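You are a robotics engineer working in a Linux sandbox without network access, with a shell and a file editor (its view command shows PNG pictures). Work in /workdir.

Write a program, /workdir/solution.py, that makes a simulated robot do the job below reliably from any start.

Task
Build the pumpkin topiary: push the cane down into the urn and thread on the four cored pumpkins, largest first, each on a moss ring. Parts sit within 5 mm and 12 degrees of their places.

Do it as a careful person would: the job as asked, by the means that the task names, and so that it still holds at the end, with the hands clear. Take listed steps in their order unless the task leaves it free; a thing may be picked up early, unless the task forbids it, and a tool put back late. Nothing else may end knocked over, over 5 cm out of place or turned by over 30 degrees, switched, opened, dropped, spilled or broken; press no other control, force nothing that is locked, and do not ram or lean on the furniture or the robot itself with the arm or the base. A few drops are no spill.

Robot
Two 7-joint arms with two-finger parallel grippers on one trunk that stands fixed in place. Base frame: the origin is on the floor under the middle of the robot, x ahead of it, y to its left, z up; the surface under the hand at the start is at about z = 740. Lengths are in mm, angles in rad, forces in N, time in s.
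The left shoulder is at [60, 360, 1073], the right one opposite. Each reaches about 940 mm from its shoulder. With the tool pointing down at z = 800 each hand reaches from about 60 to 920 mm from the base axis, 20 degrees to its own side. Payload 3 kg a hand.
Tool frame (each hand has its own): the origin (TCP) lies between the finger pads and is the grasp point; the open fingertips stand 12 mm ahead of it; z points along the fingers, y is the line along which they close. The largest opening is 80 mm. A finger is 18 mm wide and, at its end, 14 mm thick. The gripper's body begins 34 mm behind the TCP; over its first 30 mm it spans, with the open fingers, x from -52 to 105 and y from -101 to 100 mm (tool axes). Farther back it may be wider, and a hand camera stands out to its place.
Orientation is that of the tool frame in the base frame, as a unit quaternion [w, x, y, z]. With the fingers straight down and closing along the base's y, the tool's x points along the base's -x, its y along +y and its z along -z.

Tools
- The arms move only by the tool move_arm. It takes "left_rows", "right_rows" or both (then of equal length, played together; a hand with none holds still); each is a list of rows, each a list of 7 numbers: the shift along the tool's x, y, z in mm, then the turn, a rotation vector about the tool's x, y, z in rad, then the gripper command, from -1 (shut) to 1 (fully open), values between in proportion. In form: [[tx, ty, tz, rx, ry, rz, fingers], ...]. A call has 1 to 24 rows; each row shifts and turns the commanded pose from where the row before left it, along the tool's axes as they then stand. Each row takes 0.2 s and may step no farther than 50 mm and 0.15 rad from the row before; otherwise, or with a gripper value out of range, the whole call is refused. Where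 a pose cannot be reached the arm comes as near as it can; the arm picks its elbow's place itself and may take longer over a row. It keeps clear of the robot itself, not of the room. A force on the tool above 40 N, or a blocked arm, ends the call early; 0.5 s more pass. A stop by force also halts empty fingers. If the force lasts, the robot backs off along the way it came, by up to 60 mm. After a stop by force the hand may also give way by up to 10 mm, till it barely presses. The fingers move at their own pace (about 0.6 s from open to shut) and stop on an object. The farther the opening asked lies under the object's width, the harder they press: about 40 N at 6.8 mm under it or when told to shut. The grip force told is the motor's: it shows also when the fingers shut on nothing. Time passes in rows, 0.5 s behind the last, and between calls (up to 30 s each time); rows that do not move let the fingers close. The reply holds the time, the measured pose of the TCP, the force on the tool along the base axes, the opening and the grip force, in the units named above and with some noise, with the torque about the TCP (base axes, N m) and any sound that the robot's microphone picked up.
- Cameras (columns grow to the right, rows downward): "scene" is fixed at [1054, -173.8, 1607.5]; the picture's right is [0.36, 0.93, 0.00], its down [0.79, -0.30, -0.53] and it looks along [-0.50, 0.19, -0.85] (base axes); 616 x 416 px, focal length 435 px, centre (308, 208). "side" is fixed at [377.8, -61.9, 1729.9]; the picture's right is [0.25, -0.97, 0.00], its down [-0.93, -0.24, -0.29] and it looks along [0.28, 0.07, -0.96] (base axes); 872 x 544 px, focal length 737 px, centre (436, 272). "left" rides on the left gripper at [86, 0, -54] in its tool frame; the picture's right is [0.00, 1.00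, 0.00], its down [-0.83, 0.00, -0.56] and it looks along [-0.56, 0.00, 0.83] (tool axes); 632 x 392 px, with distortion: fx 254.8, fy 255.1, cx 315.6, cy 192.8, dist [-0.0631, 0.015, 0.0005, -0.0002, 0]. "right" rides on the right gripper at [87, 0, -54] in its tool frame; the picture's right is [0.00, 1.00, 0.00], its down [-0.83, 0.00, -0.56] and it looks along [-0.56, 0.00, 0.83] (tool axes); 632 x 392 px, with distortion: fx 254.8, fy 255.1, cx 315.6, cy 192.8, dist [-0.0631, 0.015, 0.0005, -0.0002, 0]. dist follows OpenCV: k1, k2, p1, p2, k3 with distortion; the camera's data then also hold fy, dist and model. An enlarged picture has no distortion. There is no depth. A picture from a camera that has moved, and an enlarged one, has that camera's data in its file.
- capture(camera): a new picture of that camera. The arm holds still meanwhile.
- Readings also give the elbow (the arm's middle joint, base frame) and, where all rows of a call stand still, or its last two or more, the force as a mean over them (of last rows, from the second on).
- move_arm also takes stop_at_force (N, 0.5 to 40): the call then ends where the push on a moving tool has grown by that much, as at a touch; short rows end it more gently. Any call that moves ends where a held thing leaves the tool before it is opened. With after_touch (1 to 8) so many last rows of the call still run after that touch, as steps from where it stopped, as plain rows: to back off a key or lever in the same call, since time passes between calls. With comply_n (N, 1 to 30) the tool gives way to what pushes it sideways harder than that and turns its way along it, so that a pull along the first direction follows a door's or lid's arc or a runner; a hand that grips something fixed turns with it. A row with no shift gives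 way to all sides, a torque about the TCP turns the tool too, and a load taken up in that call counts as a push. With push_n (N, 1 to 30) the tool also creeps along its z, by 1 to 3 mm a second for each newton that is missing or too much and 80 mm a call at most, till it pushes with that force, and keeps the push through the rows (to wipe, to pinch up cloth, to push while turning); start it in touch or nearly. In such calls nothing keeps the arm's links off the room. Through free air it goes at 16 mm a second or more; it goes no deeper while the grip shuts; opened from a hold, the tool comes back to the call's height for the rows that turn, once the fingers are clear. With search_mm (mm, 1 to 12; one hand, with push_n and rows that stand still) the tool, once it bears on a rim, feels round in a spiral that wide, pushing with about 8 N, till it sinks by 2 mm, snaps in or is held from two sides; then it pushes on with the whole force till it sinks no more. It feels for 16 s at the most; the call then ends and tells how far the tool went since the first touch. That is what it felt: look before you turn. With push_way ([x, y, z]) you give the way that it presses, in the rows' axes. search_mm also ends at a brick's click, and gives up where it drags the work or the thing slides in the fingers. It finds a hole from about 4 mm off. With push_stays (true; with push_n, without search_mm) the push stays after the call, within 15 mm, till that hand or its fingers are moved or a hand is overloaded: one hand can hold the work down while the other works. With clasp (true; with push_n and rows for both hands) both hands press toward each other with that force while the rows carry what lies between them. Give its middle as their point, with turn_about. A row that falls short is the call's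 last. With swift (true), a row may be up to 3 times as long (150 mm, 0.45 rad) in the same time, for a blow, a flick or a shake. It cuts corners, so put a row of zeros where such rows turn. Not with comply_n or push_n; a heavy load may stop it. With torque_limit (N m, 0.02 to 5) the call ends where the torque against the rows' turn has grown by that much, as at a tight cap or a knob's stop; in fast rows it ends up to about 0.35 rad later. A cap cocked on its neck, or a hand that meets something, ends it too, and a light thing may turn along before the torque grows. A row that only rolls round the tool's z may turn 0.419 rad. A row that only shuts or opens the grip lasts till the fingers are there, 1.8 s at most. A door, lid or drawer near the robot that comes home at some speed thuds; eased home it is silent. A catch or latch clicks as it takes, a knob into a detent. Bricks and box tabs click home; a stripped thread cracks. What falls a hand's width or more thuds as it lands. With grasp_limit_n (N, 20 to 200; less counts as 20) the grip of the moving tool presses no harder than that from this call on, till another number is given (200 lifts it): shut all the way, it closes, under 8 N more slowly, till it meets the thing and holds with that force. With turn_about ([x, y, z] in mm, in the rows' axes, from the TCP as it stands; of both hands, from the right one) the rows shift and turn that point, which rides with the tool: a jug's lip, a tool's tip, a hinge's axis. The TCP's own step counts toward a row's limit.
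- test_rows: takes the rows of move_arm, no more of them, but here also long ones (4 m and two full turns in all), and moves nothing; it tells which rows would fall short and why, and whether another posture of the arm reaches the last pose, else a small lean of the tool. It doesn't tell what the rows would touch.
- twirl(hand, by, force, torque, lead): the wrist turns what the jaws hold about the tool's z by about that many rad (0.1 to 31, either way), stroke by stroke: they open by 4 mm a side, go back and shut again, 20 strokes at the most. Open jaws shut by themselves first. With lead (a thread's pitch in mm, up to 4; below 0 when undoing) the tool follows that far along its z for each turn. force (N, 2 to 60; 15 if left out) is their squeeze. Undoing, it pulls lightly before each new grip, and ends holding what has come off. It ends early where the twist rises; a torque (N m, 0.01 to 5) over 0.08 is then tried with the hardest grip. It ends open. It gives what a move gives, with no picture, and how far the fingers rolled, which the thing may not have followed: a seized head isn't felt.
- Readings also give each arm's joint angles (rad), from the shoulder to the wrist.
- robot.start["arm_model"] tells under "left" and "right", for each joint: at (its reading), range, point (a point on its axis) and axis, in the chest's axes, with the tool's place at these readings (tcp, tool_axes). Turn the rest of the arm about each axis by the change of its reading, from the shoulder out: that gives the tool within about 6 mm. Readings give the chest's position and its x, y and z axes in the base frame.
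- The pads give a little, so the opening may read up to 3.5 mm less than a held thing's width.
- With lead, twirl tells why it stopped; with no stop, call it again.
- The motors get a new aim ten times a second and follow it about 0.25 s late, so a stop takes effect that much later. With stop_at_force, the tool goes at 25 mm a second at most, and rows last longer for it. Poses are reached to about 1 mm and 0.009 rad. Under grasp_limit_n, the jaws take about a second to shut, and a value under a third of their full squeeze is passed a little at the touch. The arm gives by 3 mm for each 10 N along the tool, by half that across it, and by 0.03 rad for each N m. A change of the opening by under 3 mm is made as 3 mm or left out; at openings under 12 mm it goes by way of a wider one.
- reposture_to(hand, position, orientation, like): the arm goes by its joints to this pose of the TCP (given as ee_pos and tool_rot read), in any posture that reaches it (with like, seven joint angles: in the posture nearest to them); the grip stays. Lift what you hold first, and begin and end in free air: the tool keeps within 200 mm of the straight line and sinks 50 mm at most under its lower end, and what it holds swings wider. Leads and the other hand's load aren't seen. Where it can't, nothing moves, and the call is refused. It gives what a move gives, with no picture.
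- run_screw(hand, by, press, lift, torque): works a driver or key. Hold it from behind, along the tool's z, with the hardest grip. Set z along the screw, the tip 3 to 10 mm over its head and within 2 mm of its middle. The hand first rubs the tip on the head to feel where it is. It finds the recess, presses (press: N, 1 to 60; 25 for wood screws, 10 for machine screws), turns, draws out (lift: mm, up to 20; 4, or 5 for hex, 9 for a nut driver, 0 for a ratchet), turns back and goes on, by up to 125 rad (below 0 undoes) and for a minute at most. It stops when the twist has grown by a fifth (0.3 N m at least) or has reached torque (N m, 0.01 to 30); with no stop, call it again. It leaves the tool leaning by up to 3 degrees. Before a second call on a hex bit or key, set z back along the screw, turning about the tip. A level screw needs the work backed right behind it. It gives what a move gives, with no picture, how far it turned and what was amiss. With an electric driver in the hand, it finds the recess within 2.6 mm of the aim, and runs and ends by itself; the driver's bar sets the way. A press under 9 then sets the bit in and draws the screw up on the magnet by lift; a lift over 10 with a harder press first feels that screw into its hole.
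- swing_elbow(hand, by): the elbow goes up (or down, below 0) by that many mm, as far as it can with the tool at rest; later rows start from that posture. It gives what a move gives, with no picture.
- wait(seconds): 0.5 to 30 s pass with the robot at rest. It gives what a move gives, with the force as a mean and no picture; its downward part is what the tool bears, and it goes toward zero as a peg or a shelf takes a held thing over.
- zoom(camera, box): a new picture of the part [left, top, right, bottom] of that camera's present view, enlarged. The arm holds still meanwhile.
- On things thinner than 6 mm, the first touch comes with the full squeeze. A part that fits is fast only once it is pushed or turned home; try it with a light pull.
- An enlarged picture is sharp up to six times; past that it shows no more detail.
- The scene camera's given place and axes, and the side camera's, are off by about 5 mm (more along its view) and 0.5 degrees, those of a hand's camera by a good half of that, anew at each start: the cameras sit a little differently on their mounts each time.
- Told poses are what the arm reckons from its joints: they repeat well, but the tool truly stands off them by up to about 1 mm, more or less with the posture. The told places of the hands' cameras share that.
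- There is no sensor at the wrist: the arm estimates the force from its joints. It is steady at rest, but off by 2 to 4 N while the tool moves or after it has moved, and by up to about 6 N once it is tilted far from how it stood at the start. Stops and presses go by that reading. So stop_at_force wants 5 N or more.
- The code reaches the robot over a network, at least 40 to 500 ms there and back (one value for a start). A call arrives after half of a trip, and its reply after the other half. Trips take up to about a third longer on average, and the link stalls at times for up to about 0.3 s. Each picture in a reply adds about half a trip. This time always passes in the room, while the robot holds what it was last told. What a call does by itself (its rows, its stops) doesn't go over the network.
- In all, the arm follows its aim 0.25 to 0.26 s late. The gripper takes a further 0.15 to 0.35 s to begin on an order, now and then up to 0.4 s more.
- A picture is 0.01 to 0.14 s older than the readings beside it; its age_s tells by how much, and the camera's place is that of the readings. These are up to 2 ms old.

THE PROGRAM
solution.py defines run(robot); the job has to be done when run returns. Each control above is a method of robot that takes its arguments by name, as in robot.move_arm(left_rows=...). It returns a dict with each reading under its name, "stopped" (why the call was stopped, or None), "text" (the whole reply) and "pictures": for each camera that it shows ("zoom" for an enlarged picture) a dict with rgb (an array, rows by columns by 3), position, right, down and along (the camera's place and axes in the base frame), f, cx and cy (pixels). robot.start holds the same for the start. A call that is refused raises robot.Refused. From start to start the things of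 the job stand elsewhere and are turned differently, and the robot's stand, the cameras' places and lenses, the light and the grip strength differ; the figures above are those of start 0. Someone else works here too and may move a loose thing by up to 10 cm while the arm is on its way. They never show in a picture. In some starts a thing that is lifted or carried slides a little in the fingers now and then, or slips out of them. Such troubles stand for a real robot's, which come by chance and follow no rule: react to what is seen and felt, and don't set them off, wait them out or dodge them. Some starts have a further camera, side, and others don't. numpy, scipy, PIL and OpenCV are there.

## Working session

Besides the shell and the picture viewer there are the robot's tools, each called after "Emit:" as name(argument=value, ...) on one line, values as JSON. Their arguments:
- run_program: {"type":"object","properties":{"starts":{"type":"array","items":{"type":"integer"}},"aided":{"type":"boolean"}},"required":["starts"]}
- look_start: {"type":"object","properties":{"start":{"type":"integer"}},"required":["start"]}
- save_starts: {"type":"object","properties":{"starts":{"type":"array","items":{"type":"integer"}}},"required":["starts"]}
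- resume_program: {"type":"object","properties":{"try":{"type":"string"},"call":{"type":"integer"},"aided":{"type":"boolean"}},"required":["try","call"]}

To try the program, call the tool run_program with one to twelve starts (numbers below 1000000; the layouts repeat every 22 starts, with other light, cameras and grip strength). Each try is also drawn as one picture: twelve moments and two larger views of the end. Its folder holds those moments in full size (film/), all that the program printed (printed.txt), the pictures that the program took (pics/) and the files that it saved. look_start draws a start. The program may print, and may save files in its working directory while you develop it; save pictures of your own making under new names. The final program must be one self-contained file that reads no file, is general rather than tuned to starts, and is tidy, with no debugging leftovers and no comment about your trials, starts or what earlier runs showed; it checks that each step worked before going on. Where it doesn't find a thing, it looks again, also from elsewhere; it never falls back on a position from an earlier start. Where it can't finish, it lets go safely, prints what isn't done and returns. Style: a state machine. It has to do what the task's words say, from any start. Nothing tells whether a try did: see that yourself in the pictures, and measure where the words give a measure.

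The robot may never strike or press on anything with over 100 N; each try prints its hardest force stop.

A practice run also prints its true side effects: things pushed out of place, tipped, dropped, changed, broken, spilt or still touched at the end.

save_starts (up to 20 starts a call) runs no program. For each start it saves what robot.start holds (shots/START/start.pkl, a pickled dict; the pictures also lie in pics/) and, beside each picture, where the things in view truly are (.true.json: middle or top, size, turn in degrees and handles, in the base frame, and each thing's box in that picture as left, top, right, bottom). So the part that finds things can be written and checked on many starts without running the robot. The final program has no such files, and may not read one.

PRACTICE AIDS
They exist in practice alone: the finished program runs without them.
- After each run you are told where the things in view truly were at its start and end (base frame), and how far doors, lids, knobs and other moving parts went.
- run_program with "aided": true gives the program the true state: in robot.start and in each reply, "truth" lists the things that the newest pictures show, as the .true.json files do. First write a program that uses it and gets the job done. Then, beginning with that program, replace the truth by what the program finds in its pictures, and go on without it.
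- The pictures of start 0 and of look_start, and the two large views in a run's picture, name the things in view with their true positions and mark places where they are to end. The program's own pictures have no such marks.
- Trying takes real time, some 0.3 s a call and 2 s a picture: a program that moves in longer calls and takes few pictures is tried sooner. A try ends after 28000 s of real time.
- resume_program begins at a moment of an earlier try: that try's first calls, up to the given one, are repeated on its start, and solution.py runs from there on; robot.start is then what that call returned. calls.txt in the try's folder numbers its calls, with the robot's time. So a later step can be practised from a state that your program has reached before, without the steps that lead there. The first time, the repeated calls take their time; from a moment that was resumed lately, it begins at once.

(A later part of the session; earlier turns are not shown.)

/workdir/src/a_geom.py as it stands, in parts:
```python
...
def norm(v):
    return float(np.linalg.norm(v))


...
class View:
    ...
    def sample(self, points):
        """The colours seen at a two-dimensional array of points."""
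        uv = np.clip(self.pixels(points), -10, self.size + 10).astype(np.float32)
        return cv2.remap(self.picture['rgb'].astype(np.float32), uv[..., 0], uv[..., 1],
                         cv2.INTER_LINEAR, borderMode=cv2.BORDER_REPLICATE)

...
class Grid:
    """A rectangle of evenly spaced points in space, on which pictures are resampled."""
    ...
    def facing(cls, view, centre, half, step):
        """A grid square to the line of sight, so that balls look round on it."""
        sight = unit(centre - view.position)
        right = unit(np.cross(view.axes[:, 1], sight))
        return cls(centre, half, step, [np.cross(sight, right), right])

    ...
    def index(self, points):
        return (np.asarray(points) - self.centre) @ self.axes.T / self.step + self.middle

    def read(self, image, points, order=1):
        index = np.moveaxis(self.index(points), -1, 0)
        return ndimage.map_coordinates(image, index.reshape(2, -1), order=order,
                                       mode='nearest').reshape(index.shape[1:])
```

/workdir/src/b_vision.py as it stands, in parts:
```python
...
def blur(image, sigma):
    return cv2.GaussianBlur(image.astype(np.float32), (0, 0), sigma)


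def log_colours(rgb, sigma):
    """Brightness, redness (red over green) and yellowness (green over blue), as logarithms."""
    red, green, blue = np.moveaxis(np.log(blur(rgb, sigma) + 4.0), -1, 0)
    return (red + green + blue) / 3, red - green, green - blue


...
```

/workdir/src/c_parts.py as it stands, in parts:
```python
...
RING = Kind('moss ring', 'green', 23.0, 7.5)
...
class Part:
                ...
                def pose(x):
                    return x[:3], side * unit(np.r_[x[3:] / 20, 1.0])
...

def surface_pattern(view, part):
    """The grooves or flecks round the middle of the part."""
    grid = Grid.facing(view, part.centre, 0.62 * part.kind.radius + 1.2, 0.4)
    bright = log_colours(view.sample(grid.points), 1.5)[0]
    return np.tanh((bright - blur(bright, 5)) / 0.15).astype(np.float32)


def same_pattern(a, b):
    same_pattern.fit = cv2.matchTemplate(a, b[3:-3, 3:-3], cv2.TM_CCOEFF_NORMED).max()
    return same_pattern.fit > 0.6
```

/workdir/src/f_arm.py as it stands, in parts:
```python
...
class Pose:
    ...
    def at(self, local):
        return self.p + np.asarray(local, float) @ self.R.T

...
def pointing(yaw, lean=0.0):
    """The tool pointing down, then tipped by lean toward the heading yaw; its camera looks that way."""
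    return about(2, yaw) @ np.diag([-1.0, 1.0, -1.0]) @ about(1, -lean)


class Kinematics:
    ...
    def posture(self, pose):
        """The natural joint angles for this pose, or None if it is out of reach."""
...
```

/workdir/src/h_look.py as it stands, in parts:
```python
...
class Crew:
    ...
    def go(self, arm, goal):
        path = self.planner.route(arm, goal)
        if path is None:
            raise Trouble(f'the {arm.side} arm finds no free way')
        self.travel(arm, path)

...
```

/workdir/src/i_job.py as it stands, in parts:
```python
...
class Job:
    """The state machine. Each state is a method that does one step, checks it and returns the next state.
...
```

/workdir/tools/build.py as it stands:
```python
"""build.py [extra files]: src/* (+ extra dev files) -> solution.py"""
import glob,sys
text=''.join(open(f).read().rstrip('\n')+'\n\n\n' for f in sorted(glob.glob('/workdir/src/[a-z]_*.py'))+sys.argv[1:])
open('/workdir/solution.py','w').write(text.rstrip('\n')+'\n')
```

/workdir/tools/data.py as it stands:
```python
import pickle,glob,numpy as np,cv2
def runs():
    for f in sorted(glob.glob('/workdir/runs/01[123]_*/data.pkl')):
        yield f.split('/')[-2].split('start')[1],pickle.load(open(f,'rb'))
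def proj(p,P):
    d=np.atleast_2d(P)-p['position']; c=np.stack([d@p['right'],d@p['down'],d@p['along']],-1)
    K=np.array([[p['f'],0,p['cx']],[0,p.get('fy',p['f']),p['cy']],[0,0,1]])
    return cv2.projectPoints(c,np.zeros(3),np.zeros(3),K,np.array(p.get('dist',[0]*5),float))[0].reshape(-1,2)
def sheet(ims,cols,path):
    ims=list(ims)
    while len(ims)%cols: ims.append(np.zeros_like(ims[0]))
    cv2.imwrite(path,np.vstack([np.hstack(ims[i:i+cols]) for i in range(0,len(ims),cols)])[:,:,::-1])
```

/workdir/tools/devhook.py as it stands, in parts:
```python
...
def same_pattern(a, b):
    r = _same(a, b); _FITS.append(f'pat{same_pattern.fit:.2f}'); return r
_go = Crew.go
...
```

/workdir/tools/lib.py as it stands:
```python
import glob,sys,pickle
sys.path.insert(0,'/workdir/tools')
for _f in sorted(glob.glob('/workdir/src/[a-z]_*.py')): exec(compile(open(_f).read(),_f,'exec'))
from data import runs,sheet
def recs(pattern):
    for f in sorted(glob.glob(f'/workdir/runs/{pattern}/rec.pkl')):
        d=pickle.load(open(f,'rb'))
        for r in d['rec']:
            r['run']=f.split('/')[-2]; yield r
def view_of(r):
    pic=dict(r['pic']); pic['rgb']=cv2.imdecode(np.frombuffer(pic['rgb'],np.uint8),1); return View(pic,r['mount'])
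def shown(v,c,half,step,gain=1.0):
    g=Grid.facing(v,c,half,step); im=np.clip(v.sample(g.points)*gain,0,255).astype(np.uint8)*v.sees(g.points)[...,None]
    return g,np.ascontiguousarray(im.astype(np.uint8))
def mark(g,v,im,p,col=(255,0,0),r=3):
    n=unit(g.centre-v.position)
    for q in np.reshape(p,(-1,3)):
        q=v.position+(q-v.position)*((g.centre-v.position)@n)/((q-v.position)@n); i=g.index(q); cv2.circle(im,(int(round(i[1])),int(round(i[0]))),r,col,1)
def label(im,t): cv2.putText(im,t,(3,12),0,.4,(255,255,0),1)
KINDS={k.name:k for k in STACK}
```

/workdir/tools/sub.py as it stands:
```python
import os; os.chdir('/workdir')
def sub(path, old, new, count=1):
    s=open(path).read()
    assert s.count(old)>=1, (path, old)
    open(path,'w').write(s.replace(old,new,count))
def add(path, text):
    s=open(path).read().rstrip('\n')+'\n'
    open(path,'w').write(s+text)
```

View /workdir/view/a.png

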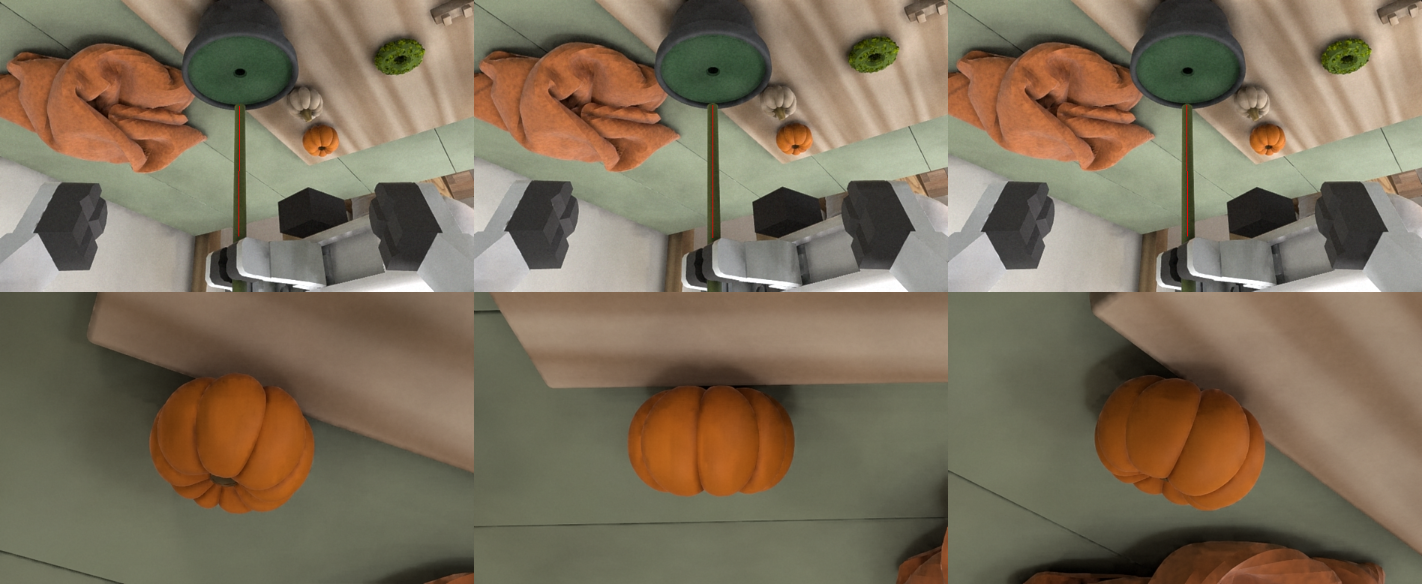

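```bash
cd /workdir && cat > tools/exp_swing.py <<'EOF'
def run(robot):
    np.set_printoptions(precision=2,suppress=True,linewidth=200)
    job=Job(robot); arm=job.arms[1]; K=arm.kinematics
    def show(t): print(t,arm.readings['time_s'],arm.joints,arm.readings['right_elbow'],arm.pose.p,'nat',K.posture(arm.pose))
    for k in range(2):
        for p,R in (([650,-100,1050],pointing(-70,-45)),([700,-100,1050],pointing(30,0)),([650,-50,1050],pointing(100,-45)),([380,-340,1130],pointing(0))):
            job.crew.go(arm,Pose(np.array(p,float),R)); 
        show('park')
        if k==0:
            r=robot.swing_elbow(hand='right',by=200)
        else:
            q=Rotation.from_matrix(arm.pose.R).as_quat()
            r=robot.reposture_to(hand='right',position=list(arm.pose.p),orientation=[q[3],*q[:3]],like=[float(v) for v in K.posture(arm.pose)])
        arm.readings.update(r); show('reset'); print([l for l in r['text'].split('\n') if not l.startswith(('left','right','chest'))])
    job.crew.go(arm,Pose(np.array([650,-100,1050.]),pointing(-70,-45))); show('tilted')
    r=robot.swing_elbow(hand='right',by=200); arm.readings.update(r); show('swung'); print([l for l in r['text'].split('\n') if not l.startswith(('left','right','chest'))])
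    r=robot.swing_elbow(hand='right',by=200); arm.readings.update(r); show('swung'); print([l for l in r['text'].split('\n') if not l.startswith(('left','right','chest'))])
EOF
python3 tools/build.py tools/exp_swing.py
```

```text
(no output)
```

Emit:
run_program(starts=[0], aided=true)

```text
start 0: the program crashed; ended at 10 s after 2 calls; force stops 0; side effects: none; picture: runs/018_start0/film.png
truly, at the start (base frame, mm): iron urn middle [697.0, -27.0, 782.0], turned 88.0 degrees; moss ring middle [758.0, 181.0, 759.0], turned 106.0 degrees; large cored pumpkin middle [841.0, -226.0, 771.0], turned -88.0 degrees; moss ring middle [740.0, -209.0, 759.0], turned -69.0 degrees; medium cored pumpkin middle [557.0, 167.0, 764.0], turned -52.0 degrees; moss ring middle [593.0, -240.0, 759.0], turned 146.0 degrees; small cored pumpkin middle [830.0, -25.0, 767.0], turned -83.0 degrees; moss ring middle [718.0, -140.0, 759.0], turned 84.0 degrees; stemmed cored pumpkin middle [823.0, -100.0, 771.0], turned 131.0 degrees; garden cane middle [611.0, -15.0, 768.0], turned 54.0 degrees; folded blue t-shirt middle [763.0, -463.0, 771.0], turned -89.0 degrees; folded blue t-shirt middle [761.0, -460.0, 750.0], turned -91.0 degrees; topiary board middle [711.0, -12.0, 754.0], turned -88.0 degrees
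truly, at the end (base frame, mm): iron urn middle [697.0, -27.0, 782.0], turned 88.0 degrees; moss ring middle [758.0, 181.0, 759.0], turned 106.0 degrees; large cored pumpkin middle [841.0, -226.0, 771.0], turned -88.0 degrees; moss ring middle [740.0, -209.0, 759.0], turned -69.0 degrees; medium cored pumpkin middle [557.0, 167.0, 764.0], turned -52.0 degrees; moss ring middle [593.0, -240.0, 759.0], turned 146.0 degrees; small cored pumpkin middle [830.0, -25.0, 767.0], turned -83.0 degrees; moss ring middle [718.0, -140.0, 759.0], turned 84.0 degrees; stemmed cored pumpkin middle [823.0, -100.0, 771.0], turned 131.0 degrees; garden cane middle [611.0, -15.0, 768.0], turned 54.0 degrees; topiary board middle [711.0, -12.0, 754.0], turned -88.0 degrees; orange t-shirt middle [977.0, -76.0, 766.0], its own corners (two of the hem, then the upper outer ends) [[995.0, -84.0, 741.0], [961.0, -26.0, 741.0], [939.0, 10.0, 745.0], [1043.0, -149.0, 741.0]], the middle of its top edge [977.0, 38.0, 741.0], 24% lying open
Traceback (most recent call last):
  File "solution.py", line 1936, in run
    job.crew.go(arm,Pose(np.array(p,float),R));
    ~~~~~~~~~~~^^^^^^^^^^^^^^^^^^^^^^^^^^^^^^^
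  File "solution.py", line 1362, in go
    raise Trouble(f'the {arm.side} arm finds no free way')
<run_path>.Trouble: the right arm finds no free way
```

```bash
cd /workdir && python3 - <<'EOF'
exec(open('/workdir/tools/sub.py').read())
sub('tools/exp_swing.py',"([650,-50,1050],pointing(100,-45))","([600,-150,1050],pointing(80,-30))")
sub('tools/exp_swing.py',"            job.crew.go(arm,Pose(np.array(p,float),R)); \n","            with contextlib.suppress(Trouble): job.crew.go(arm,Pose(np.array(p,float),R))\n")
EOF
python3 tools/build.py tools/exp_swing.py
```

```text
(no output)
```

Emit:
run_program(starts=[0], aided=true)

```text
start 0: the program ran to its end; ended at 44 s after 13 calls; force stops 0; side effects: none; picture: runs/019_start0/film.png
truly, at the start (base frame, mm): iron urn middle [697.0, -27.0, 782.0], turned 88.0 degrees; moss ring middle [758.0, 181.0, 759.0], turned 106.0 degrees; large cored pumpkin middle [841.0, -226.0, 771.0], turned -88.0 degrees; moss ring middle [740.0, -209.0, 759.0], turned -69.0 degrees; medium cored pumpkin middle [557.0, 167.0, 764.0], turned -52.0 degrees; moss ring middle [593.0, -240.0, 759.0], turned 146.0 degrees; small cored pumpkin middle [830.0, -25.0, 767.0], turned -83.0 degrees; moss ring middle [718.0, -140.0, 759.0], turned 84.0 degrees; stemmed cored pumpkin middle [823.0, -100.0, 771.0], turned 131.0 degrees; garden cane middle [611.0, -15.0, 768.0], turned 54.0 degrees; folded blue t-shirt middle [763.0, -463.0, 771.0], turned -89.0 degrees; folded blue t-shirt middle [761.0, -460.0, 750.0], turned -91.0 degrees; topiary board middle [711.0, -12.0, 754.0], turned -88.0 degrees
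truly, at the end (base frame, mm): iron urn middle [697.0, -27.0, 782.0], turned 88.0 degrees; moss ring middle [758.0, 181.0, 759.0], turned 106.0 degrees; large cored pumpkin middle [841.0, -226.0, 771.0], turned -88.0 degrees; moss ring middle [740.0, -209.0, 759.0], turned -69.0 degrees; medium cored pumpkin middle [557.0, 167.0, 764.0], turned -52.0 degrees; moss ring middle [593.0, -240.0, 759.0], turned 146.0 degrees; small cored pumpkin middle [830.0, -25.0, 767.0], turned -83.0 degrees; moss ring middle [718.0, -140.0, 759.0], turned 84.0 degrees; stemmed cored pumpkin middle [823.0, -100.0, 771.0], turned 131.0 degrees; garden cane middle [611.0, -15.0, 768.0], turned 54.0 degrees; topiary board middle [711.0, -12.0, 754.0], turned -88.0 degrees; orange t-shirt middle [977.0, -76.0, 766.0], its own corners (two of the hem, then the upper outer ends) [[995.0, -84.0, 741.0], [961.0, -26.0, 741.0], [939.0, 10.0, 745.0], [1043.0, -149.0, 741.0]], the middle of its top edge [977.0, 38.0, 741.0], 24% lying open
park 18.1 [ 0.08 -0.77 -0.01  2.61 -0.01  1.3   0.07] [-100.1, -374.0, 1357.2] [ 380.  -339.9 1129.9] nat [ 0.07 -0.77 -0.    2.61 -0.01  1.3   0.07]
reset 19.0 [ 0.08 -0.77 -0.01  2.6  -0.01  1.3   0.07] [-100.1, -374.0, 1357.2] [ 379.7 -340.  1130. ] nat [ 0.07 -0.77 -0.    2.6  -0.01  1.3   0.07]
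['time_s: 19.0']
park 37.3 [ 0.08 -0.77 -0.02  2.6  -0.01  1.31  0.07] [-99.1, -374.1, 1358.0] [ 379.8 -340.5 1130.2] nat [ 0.06 -0.77  0.    2.6   0.    1.31  0.06]
reset 38.1 [ 0.06 -0.77  0.    2.6   0.01  1.31  0.06] [-99.1, -368.9, 1358.1] [ 380.1 -340.6 1129.8] nat [ 0.06 -0.77  0.    2.6   0.01  1.31  0.05]
['time_s: 38.1']
tilted 42.7 [0.1  0.38 0.14 1.7  0.76 1.29 1.15] [252.0, -329.9, 1336.2] [ 649.9 -100.2 1049.4] nat [0.01 0.39 0.24 1.7  0.72 1.27 1.16]
swung 43.6 [0.1  0.38 0.14 1.7  0.76 1.28 1.14] [251.1, -330.1, 1336.0] [ 649.6  -99.8 1048.9] nat [0.01 0.39 0.24 1.71 0.73 1.26 1.16]
['time_s: 43.6']
swung 44.5 [0.1  0.38 0.14 1.7  0.76 1.28 1.14] [251.1, -330.1, 1336.0] [ 649.6  -99.9 1048.9] nat [0.01 0.39 0.24 1.71 0.73 1.26 1.16]
['time_s: 44.5']
```

```bash
cd /workdir && python3 - <<'EOF'
exec(open('/workdir/tools/sub.py').read())
s=open('src/c_parts.py').read()
s=s[:s.index('def surface_pattern')]+'''def surface_pattern(view, part):
    """The flecks of a ring, or the grooves of a pumpkin, round its middle."""
    grid = Grid.facing(view, part.centre, 0.75 * part.kind.radius + 4, 0.4)
    bright, _, yellowness = log_colours(view.sample(grid.points), 1.5)
    image = yellowness if part.kind is RING else bright
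    off = np.linalg.norm(grid.points - part.centre, axis=-1)
    inside = (off < 0.75 * part.kind.radius) & (off > 10 * (part.kind is RING))
    detail = (image - blur(image, 5)) * inside
    return np.tanh(detail / (1.5 * np.abs(detail[inside]).mean() + 1e-6)).astype(np.float32)


def same_pattern(a, b):
    """Whether two patterns of a held part are alike and lie at the same place."""
    _, fit, _, place = cv2.minMaxLoc(cv2.matchTemplate(a, b[10:-10, 10:-10], cv2.TM_CCOEFF_NORMED))
    same_pattern.fit = fit, norm(np.subtract(place, 10)) * 0.4
    return fit > 0.55 and norm(np.subtract(place, 10)) < 4
'''
open('src/c_parts.py','w').write(s)
sub('tools/devhook.py',"f'pat{same_pattern.fit:.2f}'","'pat%.2f@%.1f' % same_pattern.fit")
EOF
cat > /tmp/a.py <<'EOF'
exec(open('/workdir/tools/lib.py').read())
out=[]
for r in recs('017_start*'):
    if 'look_at_part' in r['caller']:
        L=r['loads'][r['side']=='right']; P=Pose(L[3],L[4]); part=Part(KINDS[L[0]],P.at(L[1]),P.R@L[2]); v=view_of(r)
        if r['state']=='pick': ref=surface_pattern(v,part)
        else:
            ok=same_pattern(ref,surface_pattern(v,part)); f=same_pattern.fit
            part.centre=part.centre+P.R@np.array([1.4,0,1.4]); ok2=same_pattern(ref,surface_pattern(v,part))
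            out.append(f"{L[0][:2]}{f[0]:.2f}@{f[1]:.1f}{'' if ok else '!!'}/{same_pattern.fit[1]:.1f}")
print(' '.join(out))
EOF
python3 /tmp/a.py
```

```text
mo0.91@1.2/0.8 la0.86@0.6/1.3 mo0.96@0.4/2.0 me0.86@1.2/0.8 mo0.95@0.0/2.0 sm0.74@1.2/0.4 mo0.96@0.4/1.6 st0.86@0.8/1.2 mo0.92@0.4/1.8 mo0.95@0.4/1.6 mo0.94@0.4/1.2 mo0.94@0.4/1.6 mo0.92@0.8/1.2 mo0.87@0.6/2.4 mo0.93@0.6/1.3 mo0.96@0.4/2.0 mo0.92@0.6/1.3 mo0.95@0.4/1.2 mo0.96@0.0/2.0 mo0.96@0.4/1.2 la0.83@0.4/1.2 mo0.96@0.4/2.0 mo0.96@0.4/2.0 mo0.95@0.4/1.6 me0.90@0.4/2.4 mo0.97@0.0/2.0 sm0.74@0.9/2.5 mo0.94@0.4/2.2 st0.95@0.8/1.2 mo0.95@0.4/1.6 la0.85@0.6/1.3 mo0.91@0.9/1.8 mo0.92@0.9/2.5 mo0.91@1.1/1.4 mo0.94@0.4/2.0 mo0.66@1.1/1.4 mo0.92@0.8/1.8 mo0.95@0.4/2.0 mo0.94@0.4/1.6 mo0.92@0.9/1.8 mo0.97@0.0/2.0 la0.92@0.0/2.0 mo0.98@0.0/1.6 mo0.93@0.9/1.8 me0.90@0.4/1.6
```

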